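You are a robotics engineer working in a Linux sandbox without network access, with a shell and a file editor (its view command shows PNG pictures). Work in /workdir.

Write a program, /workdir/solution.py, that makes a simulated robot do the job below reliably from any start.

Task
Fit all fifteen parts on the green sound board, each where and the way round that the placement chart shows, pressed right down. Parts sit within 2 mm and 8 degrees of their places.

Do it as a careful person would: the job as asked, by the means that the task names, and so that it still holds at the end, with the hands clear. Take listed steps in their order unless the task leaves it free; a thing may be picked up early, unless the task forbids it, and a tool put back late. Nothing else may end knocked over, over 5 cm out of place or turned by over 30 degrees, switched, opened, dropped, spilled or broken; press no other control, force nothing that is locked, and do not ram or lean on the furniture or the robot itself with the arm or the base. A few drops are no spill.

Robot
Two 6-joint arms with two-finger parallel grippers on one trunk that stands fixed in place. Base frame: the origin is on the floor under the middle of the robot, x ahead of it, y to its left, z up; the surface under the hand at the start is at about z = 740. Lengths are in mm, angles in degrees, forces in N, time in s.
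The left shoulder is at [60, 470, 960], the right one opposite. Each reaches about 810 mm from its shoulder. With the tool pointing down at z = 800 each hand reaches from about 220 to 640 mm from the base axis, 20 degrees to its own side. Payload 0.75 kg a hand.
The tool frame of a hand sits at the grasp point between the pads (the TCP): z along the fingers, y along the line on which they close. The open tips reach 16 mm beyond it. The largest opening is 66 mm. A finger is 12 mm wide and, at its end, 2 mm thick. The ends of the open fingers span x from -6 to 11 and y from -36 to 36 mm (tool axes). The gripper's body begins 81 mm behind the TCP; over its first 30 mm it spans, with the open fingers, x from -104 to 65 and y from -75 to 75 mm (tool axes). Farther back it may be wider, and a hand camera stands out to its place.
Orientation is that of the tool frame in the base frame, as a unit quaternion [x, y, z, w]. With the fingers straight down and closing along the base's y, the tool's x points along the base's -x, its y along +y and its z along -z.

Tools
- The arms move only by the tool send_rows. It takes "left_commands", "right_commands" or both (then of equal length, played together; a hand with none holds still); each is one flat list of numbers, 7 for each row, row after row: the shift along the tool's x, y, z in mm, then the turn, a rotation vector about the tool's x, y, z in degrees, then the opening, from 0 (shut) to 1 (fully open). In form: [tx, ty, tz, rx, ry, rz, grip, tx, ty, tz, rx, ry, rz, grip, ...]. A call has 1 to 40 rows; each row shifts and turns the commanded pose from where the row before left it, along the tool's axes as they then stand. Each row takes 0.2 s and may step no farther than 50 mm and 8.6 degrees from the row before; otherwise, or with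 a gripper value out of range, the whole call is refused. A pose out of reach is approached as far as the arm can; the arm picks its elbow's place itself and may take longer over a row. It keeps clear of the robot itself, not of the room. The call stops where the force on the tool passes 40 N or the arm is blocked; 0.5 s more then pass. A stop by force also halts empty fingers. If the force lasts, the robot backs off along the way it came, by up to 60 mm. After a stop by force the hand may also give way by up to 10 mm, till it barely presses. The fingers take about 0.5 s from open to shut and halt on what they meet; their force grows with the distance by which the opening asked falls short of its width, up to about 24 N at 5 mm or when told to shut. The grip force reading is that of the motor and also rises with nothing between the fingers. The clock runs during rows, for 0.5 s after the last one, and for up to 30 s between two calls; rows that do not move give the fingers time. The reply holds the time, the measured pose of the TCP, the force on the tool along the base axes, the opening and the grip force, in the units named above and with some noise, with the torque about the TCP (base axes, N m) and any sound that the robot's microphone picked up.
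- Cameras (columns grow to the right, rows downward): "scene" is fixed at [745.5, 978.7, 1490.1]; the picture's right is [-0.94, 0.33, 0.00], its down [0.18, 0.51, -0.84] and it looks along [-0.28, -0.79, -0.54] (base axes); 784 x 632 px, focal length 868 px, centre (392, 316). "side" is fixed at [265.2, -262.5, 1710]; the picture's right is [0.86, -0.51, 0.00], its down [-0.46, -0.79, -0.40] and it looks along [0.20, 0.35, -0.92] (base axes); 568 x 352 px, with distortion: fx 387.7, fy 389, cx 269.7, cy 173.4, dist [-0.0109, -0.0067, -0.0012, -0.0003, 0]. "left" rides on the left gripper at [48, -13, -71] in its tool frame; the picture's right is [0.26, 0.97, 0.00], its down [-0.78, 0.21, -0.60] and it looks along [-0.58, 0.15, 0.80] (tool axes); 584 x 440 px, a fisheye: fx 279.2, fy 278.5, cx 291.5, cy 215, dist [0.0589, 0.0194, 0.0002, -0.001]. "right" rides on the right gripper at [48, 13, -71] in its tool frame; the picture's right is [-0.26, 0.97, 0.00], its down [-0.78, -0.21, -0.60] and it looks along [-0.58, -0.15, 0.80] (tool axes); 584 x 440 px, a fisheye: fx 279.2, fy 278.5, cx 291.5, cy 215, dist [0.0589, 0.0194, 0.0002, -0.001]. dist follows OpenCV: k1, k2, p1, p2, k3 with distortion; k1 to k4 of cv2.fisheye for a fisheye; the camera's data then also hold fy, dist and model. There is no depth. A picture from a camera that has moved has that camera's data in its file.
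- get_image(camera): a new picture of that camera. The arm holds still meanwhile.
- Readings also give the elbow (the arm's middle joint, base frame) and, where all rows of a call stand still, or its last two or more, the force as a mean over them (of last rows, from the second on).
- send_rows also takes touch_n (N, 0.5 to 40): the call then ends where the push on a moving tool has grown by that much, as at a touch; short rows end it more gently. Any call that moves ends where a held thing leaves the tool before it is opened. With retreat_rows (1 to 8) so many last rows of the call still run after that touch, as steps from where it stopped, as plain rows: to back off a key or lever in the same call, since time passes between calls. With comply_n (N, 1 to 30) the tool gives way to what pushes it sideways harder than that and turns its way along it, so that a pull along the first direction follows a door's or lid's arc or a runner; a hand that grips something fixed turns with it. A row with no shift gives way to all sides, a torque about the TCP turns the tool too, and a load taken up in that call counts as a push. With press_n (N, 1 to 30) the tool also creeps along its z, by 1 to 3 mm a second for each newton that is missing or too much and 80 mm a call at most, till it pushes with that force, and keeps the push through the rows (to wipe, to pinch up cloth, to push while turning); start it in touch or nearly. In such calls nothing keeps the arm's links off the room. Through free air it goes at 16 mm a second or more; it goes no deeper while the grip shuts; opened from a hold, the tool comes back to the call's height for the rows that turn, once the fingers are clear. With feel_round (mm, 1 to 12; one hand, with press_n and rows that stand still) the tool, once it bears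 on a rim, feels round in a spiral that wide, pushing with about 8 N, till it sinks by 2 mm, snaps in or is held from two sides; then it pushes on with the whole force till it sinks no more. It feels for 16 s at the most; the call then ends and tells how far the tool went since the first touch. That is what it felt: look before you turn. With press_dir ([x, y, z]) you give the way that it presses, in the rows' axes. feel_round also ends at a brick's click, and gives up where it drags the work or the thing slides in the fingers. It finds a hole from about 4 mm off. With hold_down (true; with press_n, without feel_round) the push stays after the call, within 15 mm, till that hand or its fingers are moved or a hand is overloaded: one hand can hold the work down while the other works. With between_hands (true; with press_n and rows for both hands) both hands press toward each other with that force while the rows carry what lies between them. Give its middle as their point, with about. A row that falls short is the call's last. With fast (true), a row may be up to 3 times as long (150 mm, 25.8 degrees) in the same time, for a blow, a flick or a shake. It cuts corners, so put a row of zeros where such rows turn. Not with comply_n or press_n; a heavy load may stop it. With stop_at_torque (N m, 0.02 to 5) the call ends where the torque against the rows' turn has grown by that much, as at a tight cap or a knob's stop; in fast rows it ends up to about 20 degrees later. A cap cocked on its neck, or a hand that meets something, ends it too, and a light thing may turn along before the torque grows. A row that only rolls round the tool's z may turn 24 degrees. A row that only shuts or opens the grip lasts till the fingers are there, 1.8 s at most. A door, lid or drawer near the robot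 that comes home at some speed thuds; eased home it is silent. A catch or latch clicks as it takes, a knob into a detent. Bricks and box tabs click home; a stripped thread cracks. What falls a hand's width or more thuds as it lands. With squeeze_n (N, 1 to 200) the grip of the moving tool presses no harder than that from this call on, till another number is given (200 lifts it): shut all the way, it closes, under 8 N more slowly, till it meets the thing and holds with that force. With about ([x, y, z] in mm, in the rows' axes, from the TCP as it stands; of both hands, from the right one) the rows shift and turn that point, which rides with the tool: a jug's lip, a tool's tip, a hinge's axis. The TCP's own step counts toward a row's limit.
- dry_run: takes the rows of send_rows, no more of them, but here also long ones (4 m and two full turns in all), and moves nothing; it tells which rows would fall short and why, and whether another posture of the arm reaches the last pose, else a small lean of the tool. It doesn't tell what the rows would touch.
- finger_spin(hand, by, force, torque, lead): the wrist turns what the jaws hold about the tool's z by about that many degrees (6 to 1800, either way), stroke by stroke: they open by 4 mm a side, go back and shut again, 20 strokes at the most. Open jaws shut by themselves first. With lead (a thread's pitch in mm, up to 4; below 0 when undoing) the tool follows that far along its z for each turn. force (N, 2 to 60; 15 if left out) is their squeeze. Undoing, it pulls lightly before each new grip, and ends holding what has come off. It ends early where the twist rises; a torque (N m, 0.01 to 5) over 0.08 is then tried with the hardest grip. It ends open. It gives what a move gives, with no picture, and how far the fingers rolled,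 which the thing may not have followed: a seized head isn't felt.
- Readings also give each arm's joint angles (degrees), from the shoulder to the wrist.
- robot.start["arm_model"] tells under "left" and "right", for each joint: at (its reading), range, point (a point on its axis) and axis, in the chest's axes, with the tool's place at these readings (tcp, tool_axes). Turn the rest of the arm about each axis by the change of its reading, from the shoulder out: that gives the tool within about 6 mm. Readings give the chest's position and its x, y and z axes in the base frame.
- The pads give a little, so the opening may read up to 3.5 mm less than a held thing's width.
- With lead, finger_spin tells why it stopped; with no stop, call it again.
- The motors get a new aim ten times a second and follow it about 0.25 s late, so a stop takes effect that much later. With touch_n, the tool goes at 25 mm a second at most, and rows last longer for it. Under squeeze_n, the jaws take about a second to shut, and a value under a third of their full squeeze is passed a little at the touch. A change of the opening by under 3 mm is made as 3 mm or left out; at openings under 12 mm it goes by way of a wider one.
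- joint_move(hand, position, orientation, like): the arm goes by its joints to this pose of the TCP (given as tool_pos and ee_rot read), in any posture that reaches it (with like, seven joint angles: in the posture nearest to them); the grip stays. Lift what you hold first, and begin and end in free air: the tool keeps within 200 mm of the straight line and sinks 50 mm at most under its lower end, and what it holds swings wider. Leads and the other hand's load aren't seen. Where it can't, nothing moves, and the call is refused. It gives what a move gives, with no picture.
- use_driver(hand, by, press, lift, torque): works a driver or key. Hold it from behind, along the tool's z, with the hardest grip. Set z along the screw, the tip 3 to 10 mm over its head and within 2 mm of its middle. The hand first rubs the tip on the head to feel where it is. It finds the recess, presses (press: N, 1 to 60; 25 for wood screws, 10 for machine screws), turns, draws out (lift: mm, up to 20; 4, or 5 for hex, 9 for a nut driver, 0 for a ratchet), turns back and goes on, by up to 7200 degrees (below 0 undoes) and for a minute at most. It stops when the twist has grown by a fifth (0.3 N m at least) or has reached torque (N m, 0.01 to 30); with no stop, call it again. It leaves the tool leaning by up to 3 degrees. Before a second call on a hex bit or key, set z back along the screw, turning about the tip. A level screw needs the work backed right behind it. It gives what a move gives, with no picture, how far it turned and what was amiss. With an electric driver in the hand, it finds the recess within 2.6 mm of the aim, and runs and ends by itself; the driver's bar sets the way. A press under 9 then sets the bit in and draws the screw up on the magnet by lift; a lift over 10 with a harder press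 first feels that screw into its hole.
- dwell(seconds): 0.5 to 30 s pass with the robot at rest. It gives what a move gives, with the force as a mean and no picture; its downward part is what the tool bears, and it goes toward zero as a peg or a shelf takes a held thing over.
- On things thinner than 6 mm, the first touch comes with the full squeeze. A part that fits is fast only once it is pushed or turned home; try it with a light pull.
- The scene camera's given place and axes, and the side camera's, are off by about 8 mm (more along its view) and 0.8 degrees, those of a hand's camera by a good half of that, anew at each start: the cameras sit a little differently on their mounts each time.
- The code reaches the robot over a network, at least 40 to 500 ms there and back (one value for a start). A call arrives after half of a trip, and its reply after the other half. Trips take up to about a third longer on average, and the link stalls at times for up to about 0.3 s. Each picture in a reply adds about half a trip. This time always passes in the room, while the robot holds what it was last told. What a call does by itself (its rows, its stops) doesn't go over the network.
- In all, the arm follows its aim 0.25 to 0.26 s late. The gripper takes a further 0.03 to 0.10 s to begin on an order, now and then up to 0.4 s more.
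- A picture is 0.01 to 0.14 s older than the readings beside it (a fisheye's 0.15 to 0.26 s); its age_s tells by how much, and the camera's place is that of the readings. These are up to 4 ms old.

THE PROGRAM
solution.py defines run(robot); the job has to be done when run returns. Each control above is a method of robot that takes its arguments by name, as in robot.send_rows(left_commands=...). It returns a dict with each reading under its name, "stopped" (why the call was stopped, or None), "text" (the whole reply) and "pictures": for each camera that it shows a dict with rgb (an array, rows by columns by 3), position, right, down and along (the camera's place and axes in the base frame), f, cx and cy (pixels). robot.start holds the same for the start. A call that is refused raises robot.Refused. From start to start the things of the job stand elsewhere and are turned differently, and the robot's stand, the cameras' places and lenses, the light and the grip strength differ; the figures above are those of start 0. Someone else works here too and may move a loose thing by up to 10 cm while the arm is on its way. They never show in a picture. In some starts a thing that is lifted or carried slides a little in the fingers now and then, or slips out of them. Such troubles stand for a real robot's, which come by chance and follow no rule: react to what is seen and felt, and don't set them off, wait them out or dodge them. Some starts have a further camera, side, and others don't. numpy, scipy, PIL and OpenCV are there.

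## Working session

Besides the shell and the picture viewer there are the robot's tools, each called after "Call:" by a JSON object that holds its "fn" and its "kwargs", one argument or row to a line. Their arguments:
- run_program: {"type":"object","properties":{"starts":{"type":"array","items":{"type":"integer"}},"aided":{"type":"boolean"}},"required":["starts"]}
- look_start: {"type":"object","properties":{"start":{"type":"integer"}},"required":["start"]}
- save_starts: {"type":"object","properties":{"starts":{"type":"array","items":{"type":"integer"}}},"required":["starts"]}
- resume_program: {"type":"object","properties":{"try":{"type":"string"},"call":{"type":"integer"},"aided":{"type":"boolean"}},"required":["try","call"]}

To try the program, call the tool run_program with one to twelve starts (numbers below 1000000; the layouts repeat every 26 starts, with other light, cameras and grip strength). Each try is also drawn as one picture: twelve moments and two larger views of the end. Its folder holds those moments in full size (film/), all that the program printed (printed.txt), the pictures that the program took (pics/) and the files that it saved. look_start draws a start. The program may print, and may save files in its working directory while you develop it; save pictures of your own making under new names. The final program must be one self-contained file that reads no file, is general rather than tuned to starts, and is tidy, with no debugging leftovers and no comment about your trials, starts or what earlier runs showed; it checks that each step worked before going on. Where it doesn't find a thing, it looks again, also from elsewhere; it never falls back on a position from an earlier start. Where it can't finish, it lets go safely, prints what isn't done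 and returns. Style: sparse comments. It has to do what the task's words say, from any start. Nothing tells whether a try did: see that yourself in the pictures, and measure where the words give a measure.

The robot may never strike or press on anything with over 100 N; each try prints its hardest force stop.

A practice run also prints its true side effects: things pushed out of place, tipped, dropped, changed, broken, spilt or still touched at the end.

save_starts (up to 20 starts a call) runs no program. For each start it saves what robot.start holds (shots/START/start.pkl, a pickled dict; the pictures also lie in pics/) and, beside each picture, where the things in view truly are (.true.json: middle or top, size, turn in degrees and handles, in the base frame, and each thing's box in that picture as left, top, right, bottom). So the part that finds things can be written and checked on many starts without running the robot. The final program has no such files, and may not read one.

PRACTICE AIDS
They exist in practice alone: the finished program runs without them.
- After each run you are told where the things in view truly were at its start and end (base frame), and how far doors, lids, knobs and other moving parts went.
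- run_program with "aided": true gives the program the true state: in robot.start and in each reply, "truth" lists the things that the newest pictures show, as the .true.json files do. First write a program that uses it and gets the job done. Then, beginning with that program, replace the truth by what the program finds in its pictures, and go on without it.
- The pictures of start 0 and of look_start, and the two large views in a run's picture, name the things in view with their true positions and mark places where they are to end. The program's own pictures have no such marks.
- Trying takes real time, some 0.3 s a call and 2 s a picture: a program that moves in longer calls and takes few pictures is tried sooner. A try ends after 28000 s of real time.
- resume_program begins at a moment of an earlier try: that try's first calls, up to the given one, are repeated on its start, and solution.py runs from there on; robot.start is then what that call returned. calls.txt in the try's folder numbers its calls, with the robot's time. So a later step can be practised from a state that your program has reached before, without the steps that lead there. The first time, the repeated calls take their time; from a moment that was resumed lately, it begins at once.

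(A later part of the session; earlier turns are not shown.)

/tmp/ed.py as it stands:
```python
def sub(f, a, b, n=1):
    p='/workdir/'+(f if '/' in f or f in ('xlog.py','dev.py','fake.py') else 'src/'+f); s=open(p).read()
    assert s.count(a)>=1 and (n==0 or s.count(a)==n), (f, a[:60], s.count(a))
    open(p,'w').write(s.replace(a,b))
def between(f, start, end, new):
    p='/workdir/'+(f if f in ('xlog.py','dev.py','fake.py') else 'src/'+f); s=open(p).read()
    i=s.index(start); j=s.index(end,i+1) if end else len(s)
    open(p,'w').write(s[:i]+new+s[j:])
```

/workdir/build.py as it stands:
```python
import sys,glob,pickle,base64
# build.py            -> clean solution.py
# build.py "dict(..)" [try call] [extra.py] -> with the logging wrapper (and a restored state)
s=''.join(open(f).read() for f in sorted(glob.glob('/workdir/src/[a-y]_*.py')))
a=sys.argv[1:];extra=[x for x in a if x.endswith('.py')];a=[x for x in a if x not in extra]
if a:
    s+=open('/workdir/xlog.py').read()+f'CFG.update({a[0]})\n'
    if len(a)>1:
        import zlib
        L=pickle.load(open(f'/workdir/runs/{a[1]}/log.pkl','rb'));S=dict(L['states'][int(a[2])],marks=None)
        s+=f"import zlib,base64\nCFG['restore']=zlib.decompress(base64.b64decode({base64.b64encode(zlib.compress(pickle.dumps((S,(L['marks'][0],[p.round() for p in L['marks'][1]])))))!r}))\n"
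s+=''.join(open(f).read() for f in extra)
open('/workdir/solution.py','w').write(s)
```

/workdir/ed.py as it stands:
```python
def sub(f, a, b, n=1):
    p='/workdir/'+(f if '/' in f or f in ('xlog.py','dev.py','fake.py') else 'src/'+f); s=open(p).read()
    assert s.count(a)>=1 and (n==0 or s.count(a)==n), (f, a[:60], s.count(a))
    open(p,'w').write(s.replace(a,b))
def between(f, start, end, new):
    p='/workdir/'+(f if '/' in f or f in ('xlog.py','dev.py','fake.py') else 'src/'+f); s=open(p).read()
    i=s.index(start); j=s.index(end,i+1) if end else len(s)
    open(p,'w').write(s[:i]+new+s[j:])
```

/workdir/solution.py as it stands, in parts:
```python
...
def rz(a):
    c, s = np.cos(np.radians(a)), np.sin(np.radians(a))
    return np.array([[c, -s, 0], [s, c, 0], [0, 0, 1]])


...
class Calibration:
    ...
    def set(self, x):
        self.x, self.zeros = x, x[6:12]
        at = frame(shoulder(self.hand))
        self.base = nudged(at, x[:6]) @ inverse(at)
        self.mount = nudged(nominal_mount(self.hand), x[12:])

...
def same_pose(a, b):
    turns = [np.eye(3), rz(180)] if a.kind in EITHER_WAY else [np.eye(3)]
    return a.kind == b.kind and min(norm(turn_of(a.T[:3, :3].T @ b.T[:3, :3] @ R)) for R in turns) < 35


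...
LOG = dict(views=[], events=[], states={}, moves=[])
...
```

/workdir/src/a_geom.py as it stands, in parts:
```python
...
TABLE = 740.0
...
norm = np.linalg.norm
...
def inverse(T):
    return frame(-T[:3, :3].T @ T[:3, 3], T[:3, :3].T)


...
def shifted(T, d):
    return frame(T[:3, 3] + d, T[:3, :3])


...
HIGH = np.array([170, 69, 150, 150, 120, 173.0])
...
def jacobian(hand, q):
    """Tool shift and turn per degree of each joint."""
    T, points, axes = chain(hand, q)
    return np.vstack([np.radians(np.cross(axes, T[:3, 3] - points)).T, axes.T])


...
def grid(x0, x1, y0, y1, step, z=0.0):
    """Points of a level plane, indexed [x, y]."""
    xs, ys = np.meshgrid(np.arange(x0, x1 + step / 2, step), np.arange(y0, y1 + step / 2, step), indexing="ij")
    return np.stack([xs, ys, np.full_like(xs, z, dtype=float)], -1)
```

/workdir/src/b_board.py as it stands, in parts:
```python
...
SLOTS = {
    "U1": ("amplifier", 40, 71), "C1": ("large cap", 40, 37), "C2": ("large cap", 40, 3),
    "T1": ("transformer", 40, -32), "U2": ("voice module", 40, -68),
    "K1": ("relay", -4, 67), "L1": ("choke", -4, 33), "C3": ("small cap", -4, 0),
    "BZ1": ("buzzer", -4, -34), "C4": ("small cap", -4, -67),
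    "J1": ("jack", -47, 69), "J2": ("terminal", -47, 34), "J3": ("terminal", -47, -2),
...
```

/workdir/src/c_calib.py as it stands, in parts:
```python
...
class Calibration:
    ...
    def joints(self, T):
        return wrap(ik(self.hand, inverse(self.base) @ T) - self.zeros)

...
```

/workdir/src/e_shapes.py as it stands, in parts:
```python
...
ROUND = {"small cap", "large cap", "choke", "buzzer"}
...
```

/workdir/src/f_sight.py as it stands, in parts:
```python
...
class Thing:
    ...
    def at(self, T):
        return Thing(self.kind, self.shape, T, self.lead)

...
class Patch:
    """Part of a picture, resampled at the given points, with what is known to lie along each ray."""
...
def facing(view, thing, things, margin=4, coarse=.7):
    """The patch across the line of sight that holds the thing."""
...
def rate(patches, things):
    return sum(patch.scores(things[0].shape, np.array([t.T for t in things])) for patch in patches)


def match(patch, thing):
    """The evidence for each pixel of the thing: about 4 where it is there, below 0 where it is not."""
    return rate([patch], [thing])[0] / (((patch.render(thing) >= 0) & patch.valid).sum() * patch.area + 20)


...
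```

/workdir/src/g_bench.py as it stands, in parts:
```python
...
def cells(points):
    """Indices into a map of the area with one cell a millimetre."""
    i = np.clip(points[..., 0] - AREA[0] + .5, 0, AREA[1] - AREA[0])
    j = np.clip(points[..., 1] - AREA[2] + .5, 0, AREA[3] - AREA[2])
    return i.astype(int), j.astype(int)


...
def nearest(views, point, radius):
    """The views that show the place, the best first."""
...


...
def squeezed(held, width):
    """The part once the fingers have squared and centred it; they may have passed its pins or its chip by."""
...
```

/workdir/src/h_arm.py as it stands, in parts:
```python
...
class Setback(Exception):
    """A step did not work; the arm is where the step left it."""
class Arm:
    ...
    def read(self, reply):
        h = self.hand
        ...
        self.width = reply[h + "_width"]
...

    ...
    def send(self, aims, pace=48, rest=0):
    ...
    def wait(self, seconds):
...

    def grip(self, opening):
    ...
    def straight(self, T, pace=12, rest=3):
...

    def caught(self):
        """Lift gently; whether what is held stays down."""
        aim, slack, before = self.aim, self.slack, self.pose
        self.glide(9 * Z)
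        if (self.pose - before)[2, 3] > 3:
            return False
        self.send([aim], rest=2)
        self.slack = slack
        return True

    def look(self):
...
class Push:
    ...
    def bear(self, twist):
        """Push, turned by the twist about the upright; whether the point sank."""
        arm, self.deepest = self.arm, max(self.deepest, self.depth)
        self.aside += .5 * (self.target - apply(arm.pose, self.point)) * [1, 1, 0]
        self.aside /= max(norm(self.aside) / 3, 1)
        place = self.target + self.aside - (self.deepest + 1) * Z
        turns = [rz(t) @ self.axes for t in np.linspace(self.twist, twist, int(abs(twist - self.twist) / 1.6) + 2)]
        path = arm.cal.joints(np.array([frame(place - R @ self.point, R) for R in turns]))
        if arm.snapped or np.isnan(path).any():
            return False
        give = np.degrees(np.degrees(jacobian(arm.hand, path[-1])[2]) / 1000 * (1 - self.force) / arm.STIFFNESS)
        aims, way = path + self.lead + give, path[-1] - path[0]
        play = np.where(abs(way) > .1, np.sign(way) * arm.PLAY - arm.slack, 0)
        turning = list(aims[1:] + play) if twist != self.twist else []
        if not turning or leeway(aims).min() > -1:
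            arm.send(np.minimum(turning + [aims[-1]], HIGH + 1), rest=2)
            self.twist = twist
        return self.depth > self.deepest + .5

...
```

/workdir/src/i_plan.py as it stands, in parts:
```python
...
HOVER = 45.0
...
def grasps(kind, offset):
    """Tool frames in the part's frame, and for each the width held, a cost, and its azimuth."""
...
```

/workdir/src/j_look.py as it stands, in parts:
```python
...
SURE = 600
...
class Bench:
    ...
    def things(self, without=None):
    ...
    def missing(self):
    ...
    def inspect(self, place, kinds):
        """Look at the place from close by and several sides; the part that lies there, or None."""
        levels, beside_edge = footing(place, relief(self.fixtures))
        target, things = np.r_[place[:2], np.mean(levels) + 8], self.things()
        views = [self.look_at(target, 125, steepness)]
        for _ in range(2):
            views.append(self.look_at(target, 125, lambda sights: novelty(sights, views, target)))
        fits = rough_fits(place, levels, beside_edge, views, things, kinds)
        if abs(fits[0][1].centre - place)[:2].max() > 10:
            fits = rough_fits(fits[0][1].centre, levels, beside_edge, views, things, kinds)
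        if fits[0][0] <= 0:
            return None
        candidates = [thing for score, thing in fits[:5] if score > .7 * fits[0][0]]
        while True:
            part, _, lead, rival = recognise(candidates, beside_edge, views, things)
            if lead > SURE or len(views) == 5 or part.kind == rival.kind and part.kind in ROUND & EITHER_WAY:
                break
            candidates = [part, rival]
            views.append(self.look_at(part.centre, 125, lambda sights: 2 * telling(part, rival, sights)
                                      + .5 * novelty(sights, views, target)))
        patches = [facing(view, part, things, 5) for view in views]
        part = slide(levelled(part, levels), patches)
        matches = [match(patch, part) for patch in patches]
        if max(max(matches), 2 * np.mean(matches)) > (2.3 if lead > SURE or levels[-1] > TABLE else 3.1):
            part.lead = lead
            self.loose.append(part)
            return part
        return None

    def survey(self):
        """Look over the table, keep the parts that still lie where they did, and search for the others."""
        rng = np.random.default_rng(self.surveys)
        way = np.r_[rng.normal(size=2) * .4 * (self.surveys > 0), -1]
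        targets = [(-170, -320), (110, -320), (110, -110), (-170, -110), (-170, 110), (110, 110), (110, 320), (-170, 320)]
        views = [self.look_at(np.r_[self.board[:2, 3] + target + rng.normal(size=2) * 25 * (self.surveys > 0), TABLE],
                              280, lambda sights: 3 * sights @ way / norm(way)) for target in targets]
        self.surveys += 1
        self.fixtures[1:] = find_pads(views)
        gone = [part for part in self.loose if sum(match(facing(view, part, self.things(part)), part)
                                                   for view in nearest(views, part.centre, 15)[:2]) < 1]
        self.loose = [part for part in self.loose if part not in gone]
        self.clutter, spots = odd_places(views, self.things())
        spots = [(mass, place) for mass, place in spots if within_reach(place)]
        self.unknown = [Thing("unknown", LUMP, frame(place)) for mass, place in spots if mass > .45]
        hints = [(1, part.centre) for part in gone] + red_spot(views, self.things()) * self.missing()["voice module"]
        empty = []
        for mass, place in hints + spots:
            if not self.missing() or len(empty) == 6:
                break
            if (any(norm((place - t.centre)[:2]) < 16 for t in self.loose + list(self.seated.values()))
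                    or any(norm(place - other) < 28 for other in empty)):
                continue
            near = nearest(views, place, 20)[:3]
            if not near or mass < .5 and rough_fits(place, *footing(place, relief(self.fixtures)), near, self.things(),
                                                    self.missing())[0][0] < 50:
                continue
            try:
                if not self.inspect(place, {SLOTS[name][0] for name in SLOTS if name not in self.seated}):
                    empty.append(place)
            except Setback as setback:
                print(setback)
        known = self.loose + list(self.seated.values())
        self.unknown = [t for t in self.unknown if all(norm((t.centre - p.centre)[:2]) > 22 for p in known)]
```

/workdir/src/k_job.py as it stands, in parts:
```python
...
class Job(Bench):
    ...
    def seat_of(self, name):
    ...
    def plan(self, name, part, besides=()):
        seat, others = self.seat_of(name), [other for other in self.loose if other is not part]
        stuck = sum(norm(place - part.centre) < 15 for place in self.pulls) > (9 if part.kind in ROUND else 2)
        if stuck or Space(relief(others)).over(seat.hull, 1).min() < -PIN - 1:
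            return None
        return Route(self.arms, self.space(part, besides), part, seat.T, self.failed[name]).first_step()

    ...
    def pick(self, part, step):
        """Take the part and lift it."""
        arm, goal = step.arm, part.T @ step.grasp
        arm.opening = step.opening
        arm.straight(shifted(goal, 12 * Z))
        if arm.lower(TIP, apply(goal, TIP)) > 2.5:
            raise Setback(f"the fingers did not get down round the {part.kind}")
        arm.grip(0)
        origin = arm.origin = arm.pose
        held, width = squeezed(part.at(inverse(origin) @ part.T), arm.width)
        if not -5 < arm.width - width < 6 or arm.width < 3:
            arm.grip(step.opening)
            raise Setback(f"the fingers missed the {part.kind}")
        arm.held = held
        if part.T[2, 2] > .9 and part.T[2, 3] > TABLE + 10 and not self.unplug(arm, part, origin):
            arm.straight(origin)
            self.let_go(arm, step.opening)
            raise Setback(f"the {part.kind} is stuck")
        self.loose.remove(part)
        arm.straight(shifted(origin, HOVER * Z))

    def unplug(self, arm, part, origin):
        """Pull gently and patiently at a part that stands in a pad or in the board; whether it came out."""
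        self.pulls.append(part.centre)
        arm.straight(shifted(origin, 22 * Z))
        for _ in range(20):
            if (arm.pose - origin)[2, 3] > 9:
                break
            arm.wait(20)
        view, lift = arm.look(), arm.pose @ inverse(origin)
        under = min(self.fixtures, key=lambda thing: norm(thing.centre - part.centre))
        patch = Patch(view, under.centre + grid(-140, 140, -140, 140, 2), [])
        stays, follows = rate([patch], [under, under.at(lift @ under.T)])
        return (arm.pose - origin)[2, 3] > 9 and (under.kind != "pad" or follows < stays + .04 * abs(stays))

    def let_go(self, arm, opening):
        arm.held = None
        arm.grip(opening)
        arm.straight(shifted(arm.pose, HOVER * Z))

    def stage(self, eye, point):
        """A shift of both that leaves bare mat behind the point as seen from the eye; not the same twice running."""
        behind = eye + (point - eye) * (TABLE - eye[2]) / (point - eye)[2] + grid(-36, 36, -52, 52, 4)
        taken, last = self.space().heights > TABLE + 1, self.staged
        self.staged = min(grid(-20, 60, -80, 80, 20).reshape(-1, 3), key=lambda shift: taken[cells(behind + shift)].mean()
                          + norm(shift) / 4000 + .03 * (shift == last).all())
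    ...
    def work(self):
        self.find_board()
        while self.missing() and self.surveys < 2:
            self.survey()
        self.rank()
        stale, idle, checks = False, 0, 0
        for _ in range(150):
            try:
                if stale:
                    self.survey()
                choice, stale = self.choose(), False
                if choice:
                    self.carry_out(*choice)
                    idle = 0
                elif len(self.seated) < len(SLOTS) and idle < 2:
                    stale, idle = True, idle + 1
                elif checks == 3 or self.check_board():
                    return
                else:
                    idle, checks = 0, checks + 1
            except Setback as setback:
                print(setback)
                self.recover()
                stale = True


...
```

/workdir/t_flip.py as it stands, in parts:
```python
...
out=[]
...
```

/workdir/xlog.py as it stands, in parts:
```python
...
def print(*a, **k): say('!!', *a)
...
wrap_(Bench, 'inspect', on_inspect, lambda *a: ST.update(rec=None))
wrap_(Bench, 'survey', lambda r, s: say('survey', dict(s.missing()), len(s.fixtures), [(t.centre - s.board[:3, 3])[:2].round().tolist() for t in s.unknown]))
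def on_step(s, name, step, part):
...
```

```bash
cd /workdir && ls runs | grep -E '^04[12]' ; for d in runs/041_* runs/042_*; do echo == $d; cut -c1-210 $d/log.txt | grep -v ' cal ' | head -22; done | head -120
```

```text
041_start0
041_start16
041_start17
042_start0
042_start13
042_start16
042_start3
== runs/041_start0
[38 2m] terminal {'name': 'terminal block', 'centre': [473.0, 27.0, 758.0], 'size': [16.0, 12.0, 23.0], 'yaw': -168.0, 'tilt': 0, 'foot_top_z': [747.0, 770.0]} left 0.9021084264813901 lean 22.000000000000014 ti
[50 2m] gripped 7 11.2 [(array([0., 0., 0.]), -1.0, 0, [747.0, 770.0])]
[52 3m] 7 [0.0, -0.02, 1.99] [8.92, -2.95, 19.78] 0.0 [1.4, -2.0, -2.7] [(array([0., 0., 0.]), -1.0, 0, [747.0, 770.0])]
[54 3m] the left arm stopped: stopped in row 1 (left hand): the held thing left the tool; the comm [(array([0., 0., 0.]), -1.0, 0, [747.0, 770.0])]
[68 3m] gripped 11 11.5 [(array([0., 0., 0.]), -1.0, 0, [747.0, 770.0])]
[70 4m] 11 [0.91, -0.09, 2.34] [10.27, -5.69, 19.6] 0.0 [2.2, -3.7, -3.3] [(array([0., 0., 0.]), -1.0, 0, [747.0, 770.0])]
[72 4m] the left arm stopped: stopped in row 1 (left hand): the held thing left the tool; the comm [(array([0., 0., 0.]), -1.0, 0, [747.0, 770.0])]
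[82 4m] gripped 14 11.2 [(array([0., 0., 0.]), -1.0, 0, [747.0, 770.0])]
[84 4m] 14 [1.12, 0.12, 3.43] [14.29, -7.45, 29.95] 0.0 [2.6, -4.7, -2.0] [(array([ 0., -1.,  0.]), -1.0, 0, [747.0, 770.0])]
[86 4m] the left arm stopped: stopped in row 1 (left hand): the held thing left the tool; the comm [(array([ 0., -1.,  0.]), -1.0, 0, [747.0, 770.0])]
[88 5m] stopped early
[88 5m] end; seated 0
== runs/041_start16
[38 2m] film cap {'name': 'film capacitor', 'centre': [471.0, -74.0, 758.0], 'size': [19.0, 9.0, 23.0], 'yaw': 74.0, 'tilt': 0, 'foot_top_z': [746.0, 769.0]} right 0.7768154377964975 lean 22.000000000000014 tip
[56 3m] gripped 7 9.0 [(array([0., 0., 0.]), 1.0, 0, [747.0, 770.0])]
[58 3m] 7 [0.4, 2.18, 1.25] [1.01, 8.65, 8.29] 8.8 [12.4, 6.5, -11.4] [(array([0., 5., 0.]), 1.0, 0, [747.0, 770.0])]
[60 4m] 7 [0.54, 7.2, 9.91] [4.1, 7.98, 21.79] 0.0 [2.5, 1.4, -2.1] [(array([0., 8., 0.]), 0.0, 0, [747.0, 770.0])]
[62 4m] the right arm stopped: stopped in row 1 (right hand): the held thing left the tool; the co [(array([0., 8., 0.]), 0.0, 0, [747.0, 770.0])]
[73 4m] gripped 11 9.0 [(array([0., 8., 0.]), 1.0, 0, [747.0, 770.0])]
[75 4m] 11 [0.99, 3.94, 3.83] [2.63, 5.88, 11.37] 8.8 [-10.0, -3.9, -7.4] [(array([0., 3., 0.]), 1.0, 0, [747.0, 770.0])]
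[77 5m] 11 [1.82, 3.06, 11.92] [8.82, 10.52, 35.26] 0.0 [3.0, 3.1, -2.3] [(array([0., 2., 0.]), 0.0, 0, [747.0, 770.0])]
[79 5m] the right arm stopped: stopped in row 1 (right hand): the held thing left the tool; the co [(array([0., 2., 0.]), 0.0, 0, [747.0, 770.0])]
[91 5m] gripped 14 9.0 [(array([0., 2., 0.]), 0.0, 0, [747.0, 770.0])]
[93 6m] 14 [1.6, 5.27, 6.12] [10.94, 13.1, 29.07] 0.0 [0.7, 0.7, -3.1] [(array([ 0., -3.,  0.]), 0.0, 0, [747.0, 770.0])]
[95 6m] the right arm stopped: stopped in row 1 (right hand): the held thing left the tool; the co [(array([ 0., -3.,  0.]), 0.0, 0, [747.0, 770.0])]
[97 6m] stopped early
[97 6m] end; seated 0
== runs/041_start17
[41 2m] buzzer {'name': 'buzzer', 'centre': [562.0, -142.0, 756.0], 'size': [17.0, 17.0, 19.0], 'yaw': 63.0, 'tilt': 0, 'foot_top_z': [747.0, 766.0]} right 1.0318154377964974 lean 22.000000000000014 tip [-0.6  
[54 3m] gripped 7 15.5 [(array([0., 0., 0.]), 0.0, 0, [747.0, 766.0])]
[56 3m] 7 [-0.25, -0.15, 0.47] [-0.55, -0.02, 1.02] 15.5 [3.8, 2.6, -13.8] [(array([0., 0., 1.]), 0.0, 0, [747.0, 766.0])]
[58 3m] 7 [-0.65, -0.12, 1.02] [-0.66, -0.12, 1.31] 15.5 [3.5, 1.7, -14.1] [(array([0., 0., 1.]), 0.0, 0, [747.0, 766.0])]
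[60 4m] 7 [-0.66, -0.12, 1.31] [-0.66, -0.12, 1.42] 15.5 [3.1, 2.3, -14.9] [(array([0., 0., 1.]), 0.0, 0, [748.0, 767.0])]
[62 4m] 7 [-0.66, -0.12, 1.42] [-0.66, -0.12, 1.71] 15.5 [3.0, 2.3, -14.9] [(array([0., 0., 1.]), 0.0, 0, [748.0, 767.0])]
[64 4m] 7 [-0.66, -0.12, 1.81] [-0.76, -0.11, 2.19] 15.5 [5.3, 3.6, -15.7] [(array([0., 0., 1.]), 0.0, 0, [748.0, 767.0])]
[78 5m] gripped 11 15.5 [(array([0., 0., 1.]), 0.0, 0, [748.0, 767.0])]
[80 5m] 11 [0.05, -0.26, 0.37] [-0.29, -0.33, 0.71] 15.5 [0.5, 0.8, -11.9] [(array([0., 0., 2.]), 0.0, 0, [748.0, 767.0])]
[82 5m] 11 [-0.29, -0.33, 0.71] [-0.17, -0.04, 0.91] 15.5 [-3.2, -3.2, -12.6] [(array([0., 0., 2.]), 0.0, 0, [748.0, 767.0])]
[84 6m] 11 [-0.17, -0.04, 0.91] [-0.18, -0.05, 1.13] 15.5 [-2.5, -1.1, -11.4] [(array([0., 1., 2.]), 0.0, 0, [748.0, 768.0])]
[86 6m] 11 [-0.18, -0.05, 1.13] [-0.08, 0.04, 1.33] 15.5 [-1.3, -1.1, -12.9] [(array([0., 1., 2.]), 0.0, 0, [749.0, 768.0])]
[88 7m] 11 [-0.08, 0.04, 1.43] [-0.27, -0.14, 1.63] 15.5 [-1.8, -1.9, -12.4] [(array([0., 1., 2.]), 0.0, 0, [749.0, 768.0])]
[101 7m] gripped 14 15.5 [(array([0., 1., 2.]), 0.0, 0, [749.0, 768.0])]
[103 7m] 14 [-0.29, -0.41, 0.85] [-0.17, -0.3, 1.26] 15.5 [2.8, 1.5, -20.6] [(array([0., 1., 3.]), 0.0, 0, [749.0, 768.0])]
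[105 8m] 14 [-0.17, -0.3, 1.26] [-0.16, -0.39, 1.66] 15.5 [4.2, 2.7, -20.4] [(array([0., 1., 3.]), 0.0, 0, [749.0, 768.0])]
[107 8m] 14 [-0.16, -0.39, 1.66] [-0.16, -0.39, 1.96] 15.5 [4.0, 3.0, -19.5] [(array([0., 1., 3.]), 0.0, 0, [750.0, 769.0])]
[109 9m] 14 [-0.07, -0.4, 2.06] [-0.31, -0.41, 2.41] 15.5 [7.4, 6.2, -20.5] [(array([0., 1., 3.]), 0.0, 0, [750.0, 769.0])]
[111 9m] 14 [-0.31, -0.41, 2.41] [-0.32, -0.41, 2.81] 15.5 [5.3, 4.5, -20.6] [(array([0., 0., 4.]), 0.0, 0, [750.0, 769.0])]
[114 9m] stopped early
[114 9m] end; seated 0
== runs/042_start0
[38 2m] terminal {'name': 'terminal block', 'centre': [473.0, 27.0, 758.0], 'size': [16.0, 12.0, 23.0], 'yaw': -168.0, 'tilt': 0, 'foot_top_z': [747.0, 770.0]} left 0.9014419710486961 lean 22.000000000000014 ti
[51 3m] gripped 11.2 [(array([0., 0., 0.]), 0.0, 0, [747.0, 770.0])]
[54 3m] 2:6.0 0.5:5.4 [-3.1 -0.5 13.1] 11.2 24.0 [(array([0., 0., 0.]), 0.0, 0, [747.0, 770.0])]
[68 3m] gripped 11.5 [(array([0., 0., 0.]), -1.0, 0, [747.0, 770.0])]
[71 4m] 2:3.6 0.5:3.4 [4.  0.5 8.9] 11.2 24.0 [(array([0., 0., 0.]), 0.0, 0, [747.0, 770.0])]
[85 4m] gripped 11.5 [(array([0., 0., 0.]), 0.0, 0, [747.0, 770.0])]
[88 5m] 2:3.8 0.5:3.8 [2.5 0.5 9.9] 11.2 24.0 [(array([0., 0., 0.]), 0.0, 0, [747.0, 770.0])]
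[100 5m]  lower [-0.4  1.  -1. ]
[103 5m] gripped 11.2 [(array([0., 0., 0.]), -1.0, 0, [747.0, 770.0])]
[106 5m] 2:3.6 0.5:3.0 [2.1 0.6 8.4] 11.2 24.0 [(array([0., 0., 0.]), 0.0, 0, [747.0, 770.0])]
[117 6m] gripped 11.5 [(array([0., 0., 0.]), -1.0, 0, [747.0, 770.0])]
[120 6m] 2:3.5 0.5:3.1 [2.1 0.4 8.4] 11.2 24.3 [(array([0., 0., 0.]), 0.0, 0, [747.0, 770.0])]
[129 6m]  lower [-1.   1.2 -2.1]
[132 7m] gripped 11.2 [(array([0., 0., 0.]), -1.0, 0, [747.0, 770.0])]
[135 7m] 2:4.0 0.5:3.8 [4.8 0.6 9.8] 11.2 24.2 [(array([0., 0., 0.]), 0.0, 0, [747.0, 770.0])]
[147 7m] gripped 11.5 [(array([0., 0., 0.]), -1.0, 0, [747.0, 770.0])]
[150 8m] 2:4.8 0.5:3.7 [-1.1 -0.4 10.3] 10.8 24.3 [(array([0., 0., 0.]), 0.0, 0, [747.0, 770.0])]
[163 8m] gripped 11.2 [(array([0., 0., 0.]), -1.0, 0, [747.0, 770.0])]
[166 9m] 2:5.0 0.5:3.4 [-0.8 -0.   8.9] 11.2 24.2 [(array([0., 0., 0.]), 0.0, 0, [747.0, 770.0])]
[179 9m] gripped 11.2 [(array([0., 0., 0.]), -1.0, 0, [747.0, 770.0])]
[182 10m] 2:3.8 0.5:3.1 [3.4 0.6 8.5] 11.2 23.5 [(array([0., 0., 0.]), 0.0, 0, [747.0, 770.0])]
[194 10m] gripped 11.2 [(array([0., 0., 0.]), -1.0, 0, [747.0, 770.0])]
== runs/042_start13
[39 2m] large cap {'name': 'large capacitor', 'centre': [468.0, 69.0, 765.0], 'size': [18.0, 18.0, 37.0], 'yaw': 172.0, 'tilt': 0, 'foot_top_z': [747.0, 784.0]} left 1.1970345308898915 lean 22.000000000000014 t
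[48 3m]  lower [ 0.5 -0.9  0.4]
[50 3m] the left arm stopped: stopped in row 1 (left hand): the force on the tool passed its limit [(array([0., 0., 0.]), -3.0, 0, [747.0, 784.0])]
[59 3m]  lower [-1.1  0.9 -0.2]
[62 3m] gripped 16.9 [(array([0., 0., 0.]), -10.0, 0, [747.0, 784.0])]
[64 3m] 2:6.9 [-0.2 -1.8  7.8] 16.9 31.2 [(array([0., 0., 0.]), -9.0, 0, [747.0, 784.0])]
[75 3m]  lower [-0.2 -1.   0.4]
[78 3m] gripped 16.6 [(array([0., 0., 0.]), -9.0, 1, [747.0, 784.0])]
[90 5m] 2:0.9 0.5:1.1 -1:0.4 -1:0.6 -1:0.6 -1:0.8 -2.5:-0.0 -1.5:0.5 -1.5:0.3 -1.5:0.5 -1.5:0.5 [ 0.  -0.   7.3] 16.6 31.5 [(array([0., 0., 1.]), -9.0, 1, [747.0, 784.0])]
[98 5m]  lower [-1.4  0.1 -0.1]
[101 6m] gripped 16.4 [(array([0., 0., 1.]), -9.0, 1, [747.0, 784.0])]
[109 7m] 2:1.4 0.5:1.0 -1:1.4 -2.5:0.6 -4:0.8 -5.5:0.1 -4.5:0.5 [-0.   8.4  7.3] 15.8 31.1 [(array([0., 0., 1.]), -9.0, 1, [748.0, 785.0])]
[120 7m] gripped 16.6 [(array([0., 0., 2.]), -9.0, 1, [748.0, 785.0])]
[129 9m] 2:1.5 0.5:0.7 -1:1.2 -2.5:1.2 -4:0.2 -3:0.8 -4.5:0.2 -3.5:1.0 [0.1 2.4 8. ] 16.6 30.9 [(array([0., 0., 2.]), -10.0, 1, [749.0, 786.0])]
[140 9m] gripped 16.6 [(array([0., 0., 2.]), -10.0, 1, [749.0, 786.0])]
[149 11m] 2:0.9 0.5:1.4 -1:1.1 -2.5:1.0 -4:0.1 -3:0.9 -4.5:-0.1 -3.5:0.8 [0.6 4.1 6.6] 16.6 31.1 [(array([1., 1., 4.]), -13.0, 5, [750.0, 789.0])]
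[153 11m] [(array([ 1., -1.,  5.]), -17.0, 4, [751.0, 789.0])]
[153 11m] stopped early
[153 11m] end; seated 0
== runs/042_start16
[38 2m] film cap {'name': 'film capacitor', 'centre': [471.0, -74.0, 758.0], 'size': [19.0, 9.0, 23.0], 'yaw': 74.0, 'tilt': 0, 'foot_top_z': [746.0, 769.0]} right 0.7768154377964975 lean 22.000000000000014 tip
[50 3m] gripped 9.0 [(array([0., 0., 0.]), 1.0, 0, [747.0, 770.0])]
[54 3m] the right arm stopped: stopped in row 3 (right hand): the force on the tool passed its lim [(array([0., 4., 0.]), 0.0, 0, [747.0, 770.0])]
[65 3m] gripped 8.8 [(array([0., 4., 0.]), 1.0, 0, [747.0, 770.0])]
[70 4m] 2:2.5 0.5:0.8 -1:0.6 -1:0.9 [-1.8  1.   7.1] 8.8 27.4 [(array([ 0., 11.,  0.]), 0.0, 0, [747.0, 770.0])]
[84 5m] gripped 8.8 [(array([ 0., 12.,  0.]), 0.0, 0, [747.0, 770.0])]
[93 6m] the right arm stopped: stopped in row 1 (right hand): the held thing left the tool; the co [(array([ 0., 21.,  0.]), 0.0, 0, [747.0, 770.0])]
[104 6m] gripped 0.0 [(array([ 0., 21.,  0.]), 0.0, 0, [747.0, 770.0])]
[107 6m] 2:3.5 0.5:1.7 [ 3.2  4.2 10.3] 0.0 21.4 [(array([ 0., 21.,  0.]), 0.0, 0, [747.0, 770.0])]
[115 6m]  lower [ 0.4 -1.4 -0.2]
[118 6m] gripped 0.0 [(array([ 0., 21.,  0.]), 0.0, 0, [747.0, 770.0])]
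[120 7m] 2:3.7 [5.4 2.9 8.8] 0.0 21.4 [(array([ 0., 21.,  0.]), 0.0, 0, [747.0, 770.0])]
[131 7m] gripped 0.0 [(array([ 0., 21.,  0.]), 0.0, 0, [747.0, 770.0])]
[133 7m] 2:2.9 [5.3 3.3 7.2] 0.0 21.6 [(array([ 0., 21.,  0.]), 0.0, 0, [747.0, 770.0])]
[149 7m] gripped 0.0 [(array([ 0., 21.,  0.]), 0.0, 0, [747.0, 770.0])]
[152 8m] 2:3.0 0.5:2.3 [ 3.1  2.9 11. ] 0.0 21.3 [(array([ 0., 21.,  0.]), 0.0, 0, [747.0, 770.0])]
[165 8m] gripped 0.0 [(array([ 0., 21.,  0.]), 0.0, 0, [747.0, 770.0])]
[167 8m] 2:3.2 [5.  4.9 8.5] 0.0 22.1 [(array([ 0., 21.,  0.]), 0.0, 0, [747.0, 770.0])]
[182 8m] gripped 0.0 [(array([ 0., 21.,  0.]), 0.0, 0, [747.0, 770.0])]
[184 8m] 2:3.5 [4.  3.1 7.4] 0.0 21.3 [(array([ 0., 21.,  0.]), 0.0, 0, [747.0, 770.0])]
[198 9m] gripped 0.0 [(array([ 0., 21.,  0.]), 0.0, 0, [747.0, 770.0])]
[202 9m] 2:2.6 0.5:1.6 -1:1.9 [-1.4  0.6  7.8] 0.0 21.7 [(array([ 0., 21.,  0.]), 0.0, 0, [747.0, 770.0])]
== runs/042_start3
[39 2m] film cap {'name': 'film capacitor', 'centre': [479.0, -86.0, 758.0], 'size': [19.0, 9.0, 23.0], 'yaw': -78.0, 'tilt': 0, 'foot_top_z': [747.0, 770.0]} right 0.7768154377964975 lean 22.000000000000014 ti
[57 3m] gripped 8.6 [(array([0., 0., 0.]), 0.0, 0, [747.0, 770.0])]
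[73 5m] the right arm stopped: stopped in row 3 (right hand): the force on the tool passed its lim [(array([0., 1., 0.]), 0.0, 0, [747.0, 770.0])]
```

```bash
cd /workdir && cp -r src old/c13 && grep -h ' unplug' runs/043_*/log.txt runs/040_*/log.txt | cut -c1-80 | head -50; grep -n "PAD =\|HOLDER =\|^ROUND\|^EITHER" src/*.py | cut -c1-200
```

```text
[627 49m]  unplug True [-1.3  0.2 21.4] 5.8
[611 49m]  unplug True [-0.1  0.5 21.1] 5.9
[558 46m]  unplug True [ 0.1  0.  19.8] 5.9
[721 56m]  unplug True [-0.5 -0.7 22. ] 5.9
[712 53m]  unplug True [-0.9  0.4 19.7] 5.9
[929 65m]  unplug True [-0.8  0.1 23. ] 5.9
[335 39m]  unplug False [-0.9  0.  22. ] 11.8
[377 42m]  unplug True [-0.5  1.  19.2] 11.9
[1195 97m]  unplug False [ 2.8  5.2 11.8] 16.6
[632 49m]  unplug True [-0.   0.1 22. ] 24.8
[848 62m]  unplug True [-0.2 -1.6 20.7] 5.8
[274 33m]  unplug True [-1.   3.2 26.3] 0.0
[311 36m]  unplug True [ 1.1  1.9 25.7] 0.0
[361 39m]  unplug True [-0.3 -2.2 27.2] 0.0
[404 42m]  unplug True [-2.8  0.9 22. ] 0.0
[484 47m]  unplug True [ 0.6  1.4 27.1] 0.0
[558 51m]  unplug True [ 1.2  2.4 26.8] 0.0
[609 56m]  unplug True [-3.4 -3.7  9.3] 15.6
[654 59m]  unplug True [ 1.5  1.6 27.3] 0.0
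[1164 83m]  unplug True [-2.7 -0.3 19.2] 6.1
[741 52m]  unplug True [-1.1 -0.2 20.5] 5.9
[695 47m]  unplug True [-2.  -0.8 18.6] 4.6
src/e_shapes.py:112:ROUND = {"small cap", "large cap", "choke", "buzzer"}
src/e_shapes.py:113:EITHER_WAY = {"relay", "film cap", "transformer", "volume", "choke", "buzzer"}
src/e_shapes.py:114:PAD = Shape(box("pad", 90, 50, (0, 12)))
src/e_shapes.py:115:HOLDER = Shape(box("holder", 76, 104, (-14, -.1)), box("board", 62, 90, (-1, 0)),
```

```bash
cd /workdir && cat > /tmp/e14.py <<'EOF'
exec(open('/workdir/ed.py').read())
# arm: pull with a set force
sub('h_arm.py', '''    def caught(self):''', '''    def give(self, q, force):
        """How far the joints yield to this upward force."""
        return np.degrees(np.degrees(jacobian(self.hand, q)[2]) / 1000 * force / self.STIFFNESS)

    def pull(self, T, force):
        """Pull upward at this pose with about this force."""
        q = self.cal.joints(T)
        if np.isnan(q).any():
            raise Setback(f"out of the {self.hand} arm's reach")
        self.slack = np.sign(self.give(q, force)) * self.PLAY
        self.send([np.minimum(q + self.SAG + self.slack + self.give(q, force), HIGH + 1)], 6, 2)

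    def caught(self):''')
sub('h_arm.py', '''        give = np.degrees(np.degrees(jacobian(arm.hand, path[-1])[2]) / 1000 * (1 - self.force) / arm.STIFFNESS)
        aims, way = path + self.lead + give, path[-1] - path[0]
''', '''        aims, way = path + self.lead + arm.give(path[-1], 1 - self.force), path[-1] - path[0]
''')
# inspect / survey
sub('j_look.py', '''        if max(max(matches), 2 * np.mean(matches)) > (2.3 if lead > SURE or levels[-1] > TABLE else 3.1):
''', '''        enough = 2.3 if lead > SURE or levels[-1] > TABLE else 3.1
        if max(max(matches), 2 * np.mean(matches)) > enough and self.clutter[cells(part.centre)] < TABLE + 1:
''')
sub('j_look.py', '''    def survey(self):
        """Look over the table, keep the parts that still lie where they did, and search for the others."""
''', '''    def survey(self, afresh=False):
        """Look over the table, keep the parts that still lie where they did unless afresh, and search for the others."""
        wanted = {kind for name, (kind, _, _) in SLOTS.items() if name not in self.seated}
''')
sub('j_look.py', '''        gone = [part for part in self.loose if sum(match(facing(view, part, self.things(part)), part)
                                                   for view in nearest(views, part.centre, 15)[:2]) < 1]
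''', '''        gone = [part for part in self.loose if afresh or part.kind not in wanted or sum(
            match(facing(view, part, self.things(part)), part) for view in nearest(views, part.centre, 15)[:2]) < 1]
''')
sub('j_look.py', '''            if not self.missing() or len(empty) == 6:
''', '''            if not (afresh or self.missing()) or len(empty) == 6:
''')
sub('j_look.py', '''                                                    self.missing())[0][0] < 50:
''', '''                                                    self.missing() or wanted)[0][0] < 50:
''')
sub('j_look.py', '''self.inspect(place, {SLOTS[name][0] for name in SLOTS if name not in self.seated}):''', '''self.inspect(place, wanted):''')
# job
sub('k_job.py', '''        stuck = sum(norm(place - part.centre) < 15 for place in self.pulls) > (9 if part.kind in ROUND else 2)
''', '''        stuck = sum(norm(place - part.centre) < 20 for place in self.pulls) > 2
''')
between('k_job.py', '''        arm.grip(0)
        origin = arm.origin''', '''    def let_go(''', '''        try:
            arm.grip(0)
            arm.origin = arm.pose
            held, width = squeezed(part.at(inverse(arm.origin) @ part.T), arm.width)
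            if not -5 < arm.width - width < 6 or arm.width < 3:
                raise Setback(f"the fingers missed the {part.kind}")
            if part.T[2, 2] > .9 and part.T[2, 3] > TABLE + 10 and not self.unplug(arm, part, arm.origin):
                raise Setback(f"the {part.kind} is stuck")
        except Setback:
            self.let_go(arm, step.opening)
            raise
        arm.held = held
        self.loose.remove(part)
        arm.straight(shifted(arm.origin, HOVER * Z))

    def unplug(self, arm, part, origin):
        """Pull a part out of a pad or the board, gently and patiently if it is jammed there; whether it came out."""
        under = min(self.fixtures, key=lambda thing: norm(thing.centre - part.centre))
        seats = [self.seat_of(name) for name in SLOTS if SLOTS[name][0] == part.kind]
        self.pulls.append(part.centre)
        if under.kind == "holder" and min(norm((seat.T - part.T)[:2, 3]) for seat in seats) > 4:
            for _ in range(30 if part.kind in ROUND else 1):
                arm.pull(shifted(origin, (arm.pose - origin)[2, 3] * Z), 11)
                arm.wait(25)
                if (arm.pose - origin)[2, 3] > 9 or arm.width < 3:
                    break
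        else:
            arm.straight(shifted(origin, 22 * Z))
        if under.kind == "pad" and arm.width >= 3:
            patch = Patch(arm.look(), under.centre + grid(-140, 140, -140, 140, 2), [])
            stays, follows = rate([patch], [under, under.at(arm.pose @ inverse(origin) @ under.T)])
            if follows > stays + .04 * abs(stays):
                self.pulls += [part.centre] * 2 * (part.kind != "voice module")
                arm.straight(origin)
                return False
        return (arm.pose - origin)[2, 3] > 9 and arm.width >= 3

''')
sub('k_job.py', '''                if stale:
                    self.survey()
''', '''                if stale:
                    self.survey(afresh=idle == 2)
''')
EOF
python /tmp/e14.py && python build.py && export OMP_NUM_THREADS=1 && (time timeout 280 python t_fake2.py) 2>&1 | tail -8; grep -c . /tmp/log.txt; grep -n "LOGBUG\|Traceback\|Error" /tmp/log.txt; tail -25 /tmp/log.txt | cut -c1-160
```

```text
seated 2 steps 3 setbacks 1 4 min

real	4m4.052s
user	4m2.530s
sys	0m1.544s
67
29:[104 1m] LOGBUG survey TypeError("<lambda>() got an unexpected keyword argument 'afresh'")
59:[213 4m] LOGBUG survey TypeError("<lambda>() got an unexpected keyword argument 'afresh'")
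[167 2m] inspect [ -23. -316.   -6.] ('transformer', 'tilt 90 roll -180 yaw 54') (32404, 11396, 'transformer', 3) [4.9, 4.8, 4.9]
[174 3m] !! inspect (array([580., 108., 747.]), ('small cap', np.float64(0.1))) 15s sim 352 calls 123 pics 51
[174 3m] inspect [ 58. 128.  -7.] ('small cap', 'tilt 90 roll 90 yaw 1') (22503, 3848, 'small cap', 3) [5.0, 5.5, 5.0]
[180 3m] !! inspect (array([639.,  66., 747.]), ('small cap', np.float64(0.6))) 12s sim 366 calls 126 pics 54
[180 3m] inspect [117.  86.  -7.] ('small cap', 'tilt 90 roll 90 yaw -118') (16547, 2337, 'small cap', 3) [4.5, 4.9, 5.0]
[187 3m] !! inspect (array([ 639., -218.,  762.]), None) 4s sim 387 calls 130 pics 57
[187 3m] inspect [ 117. -198.    8.] None None [4.5, 4.9, 5.0]
[194 3m] !! inspect (array([436., 306., 749.]), ('large cap', np.float64(0.9))) 17s sim 402 calls 134 pics 60
[194 3m] inspect [-86. 326.  -5.] ('large cap', 'tilt 90 roll 90 yaw 118') (48197, 4310, 'large cap', 3) [5.0, 5.5, 4.9]
[201 3m] !! inspect (array([ 302., -204.,  749.]), ('large cap', np.float64(0.6))) 16s sim 418 calls 138 pics 63
[201 3m] inspect [-220. -184.   -5.] ('large cap', 'tilt 90 roll 90 yaw 150') (49829, 6563, 'large cap', 3) [4.7, 5.0, 4.9]
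[207 4m] !! inspect (array([ 424., -154.,  747.]), ('amplifier', np.float64(0.8))) 17s sim 430 calls 141 pics 66
[207 4m] inspect [ -98. -134.   -7.] ('amplifier', 'tilt 105 roll -180 yaw -59') (48435, 2386, 'amplifier', 3) [5.1, 5.5, 5.3]
[213 4m] !! inspect (array([258., -94., 746.]), None) 5s sim 445 calls 144 pics 69
[213 4m] inspect [-264.  -74.   -8.] None None [5.1, 5.5, 5.3]
[213 4m] !! survey ({'voice module': 1}, 3) 199s sim 445 calls 144 pics 69
[213 4m] LOGBUG survey TypeError("<lambda>() got an unexpected keyword argument 'afresh'")
[213 4m] FORCED jack flip
[215 4m]  atlas [ 0.3 -0.1 -0.2  0.  -0.   0. ]
[217 4m]  atlas [ 0.4  0.1  0.1 -0.   0.1 -0. ]
[220 4m]  atlas [-0.1  0.4 -0.1 -0.   0.   0. ]
[222 4m]  atlas [-0.2  0.5 -0.  -0.  -0.   0. ]
[222 4m] !! check_board True 7s sim 469 calls 149 pics 73
[224 4m] !! Not fitted: U1 (amplifier), C1 (large cap), C2 (large cap), T1 (transformer), U2 (voice module), K1 (relay), L1 (choke), C3 (small cap), C4 (small c
[224 4m] end; seated 2
```

```bash
cd /workdir && sed -i "s/wrap_(Bench, 'survey', lambda r, s: /wrap_(Bench, 'survey', lambda r, s, **k: /" xlog.py && python build.py && wc solution.py && awk 'length>125' solution.py | wc -l; python -m pyflakes solution.py 2>&1 | head; grep -n "#" solution.py | grep -v -- "-----" | cut -c1-170; grep -n "open(\|pickle\|print(" solution.py | cut -c1-140; sed -n 1,22p solution.py; python - <<'EOF'
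import ast,re
s=open('/workdir/solution.py').read();t=ast.parse(s)
names=[n.name for n in ast.walk(t) if isinstance(n,(ast.FunctionDef,ast.ClassDef))]+[x.id for n in t.body if isinstance(n,ast.Assign) for tt in n.targets for x in ast.walk(tt) if isinstance(x,ast.Name)]
print([n for n in set(names) if len(re.findall(r'\b'+n+r'\b',s))<2])
EOF
```

```text
  2084  13359 104914 solution.py
2
python3.13: No module named pyflakes
232:# Board and part frames: x away from the robot, y to the left, z up; the origin is on the board's top.
436:# Usual red, green and blue beside a mat of the above colour; spread of brightness and of hue.
445:# Other colours that a surface may show, and how unlikely they are.
838:    # What stands at the back, such as the chart, may lean away and rise behind its foot.
1023:    # The hand's own camera looks against the light, so each of the other pictures must agree to a change.
1155:            # The shoulder has much play, so a step inward must also sink for it not to reverse.
1267:    # Spare opening, room to the sides and beneath, and the cost of making do with them.
1296:        # A push needs shoulder travel in hand.
1464:            # A part seldom lands just as meant, so its neighbours in yaw count too.
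1701:# Tall parts and the far row first, so that the hands reach over low ones.
1694:                print(setback)
2012:            print(f"{setback}: laying it aside")
2029:                print(setback)
2042:                print(setback)
2065:                print(setback)
2075:        print(trouble)
2082:            print(setback)
2084:    print("Not fitted: " + ", ".join(left) if left else "All fifteen parts are fitted.")
"""Fit the fifteen parts on the green sound board."""
import collections
import copy
import functools
import itertools

import cv2
import numpy as np
from scipy.optimize import least_squares
from scipy.spatial import cKDTree
from scipy.spatial.transform import Rotation

TABLE = 740.0
BOARD_TOP = 754.0
PIN = 7.0
WIDEST = 66.0
X, Y, Z = np.eye(3)
SIDE = {"left": -1, "right": 1}
norm = np.linalg.norm


def rx(a):
['run']
```

```bash
cd /workdir && awk 'length>125 {print FILENAME": "FNR": "length": "$0}' src/[a-y]_*.py | cut -c1-220; cp solution.py old/solution_044.py
```

```text
src/i_plan.py: 131: 142:             for depth, shift in itertools.product({deep, min(deep, shallow, 1)}, (0, -4, 4, 8)[:3 + (np.ptp(hull @ rz(azimuth)[:, 0]) > 27)]):
src/k_job.py: 75: 127:         if self.fresh.lead < part.lead and norm((self.fresh.centre - part.centre)[:2]) < 3 and not same_pose(self.fresh, part):
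```

```bash
cd /workdir && sed -n 126,136p src/i_plan.py && cat > /tmp/e15.py <<'EOF'
exec(open('/workdir/ed.py').read())
sub('i_plan.py', '''            for depth, shift in itertools.product({deep, min(deep, shallow, 1)}, (0, -4, 4, 8)[:3 + (np.ptp(hull @ rz(azimuth)[:, 0]) > 27)]):
''', '''            shifts = (0, -4, 4, 8)[:3 + (np.ptp(hull @ rz(azimuth)[:, 0]) > 27)]
            for depth, shift in itertools.product({deep, min(deep, shallow, 1)}, shifts):
''')
sub('k_job.py', '''        if self.fresh.lead < part.lead and norm((self.fresh.centre - part.centre)[:2]) < 3 and not same_pose(self.fresh, part):
''', '''        unmoved = norm((self.fresh.centre - part.centre)[:2]) < 3
        if unmoved and self.fresh.lead < part.lead and not same_pose(self.fresh, part):
''')
EOF
grep -n "shifts" src/i_plan.py; python /tmp/e15.py && python build.py && python -c "
import solution as s
print(len(s.grasps('amplifier',0)[0]))" && cp solution.py old/solution_044.py; grep -c "LOG\b" solution.py
```

```text
            across = (hull - middle) @ R[:, 1]
            width, centre = np.ptp(across), middle + R[:, 1] * (across.max() + across.min()) / 2
            droop = 5.5 * abs(R[2, 0]) + (width / 2 + 4) * abs(R[2, 1])
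            deep = min((centre[2] - droop - hull[:, 2].min() - 1.35) / -R[2, 2], 5)
            shallow = 1 if round_ or off > 45 else (centre[2] - 5.5 * abs(R[2, 0]) - hull[:, 2].max() + 7) / -R[2, 2]
            for depth, shift in itertools.product({deep, min(deep, shallow, 1)}, (0, -4, 4, 8)[:3 + (np.ptp(hull @ rz(azimuth)[:, 0]) > 27)]):
                if depth > (-.5 if round_ and off < 45 else -9):
                    tip = centre + depth * R[:, 2] + shift * rz(azimuth)[:, 0]
                    cost = min(off, 90 - off) / 25 + .6 * (off > 45) + abs(tilt) / (50 if round_ else 14)
                    found.append((inverse(part.T) @ frame(tip - R @ TIP, R), width,
                                  cost + abs(shift) / 8 + .08 * max(3 - depth, 0)))
234
0
```

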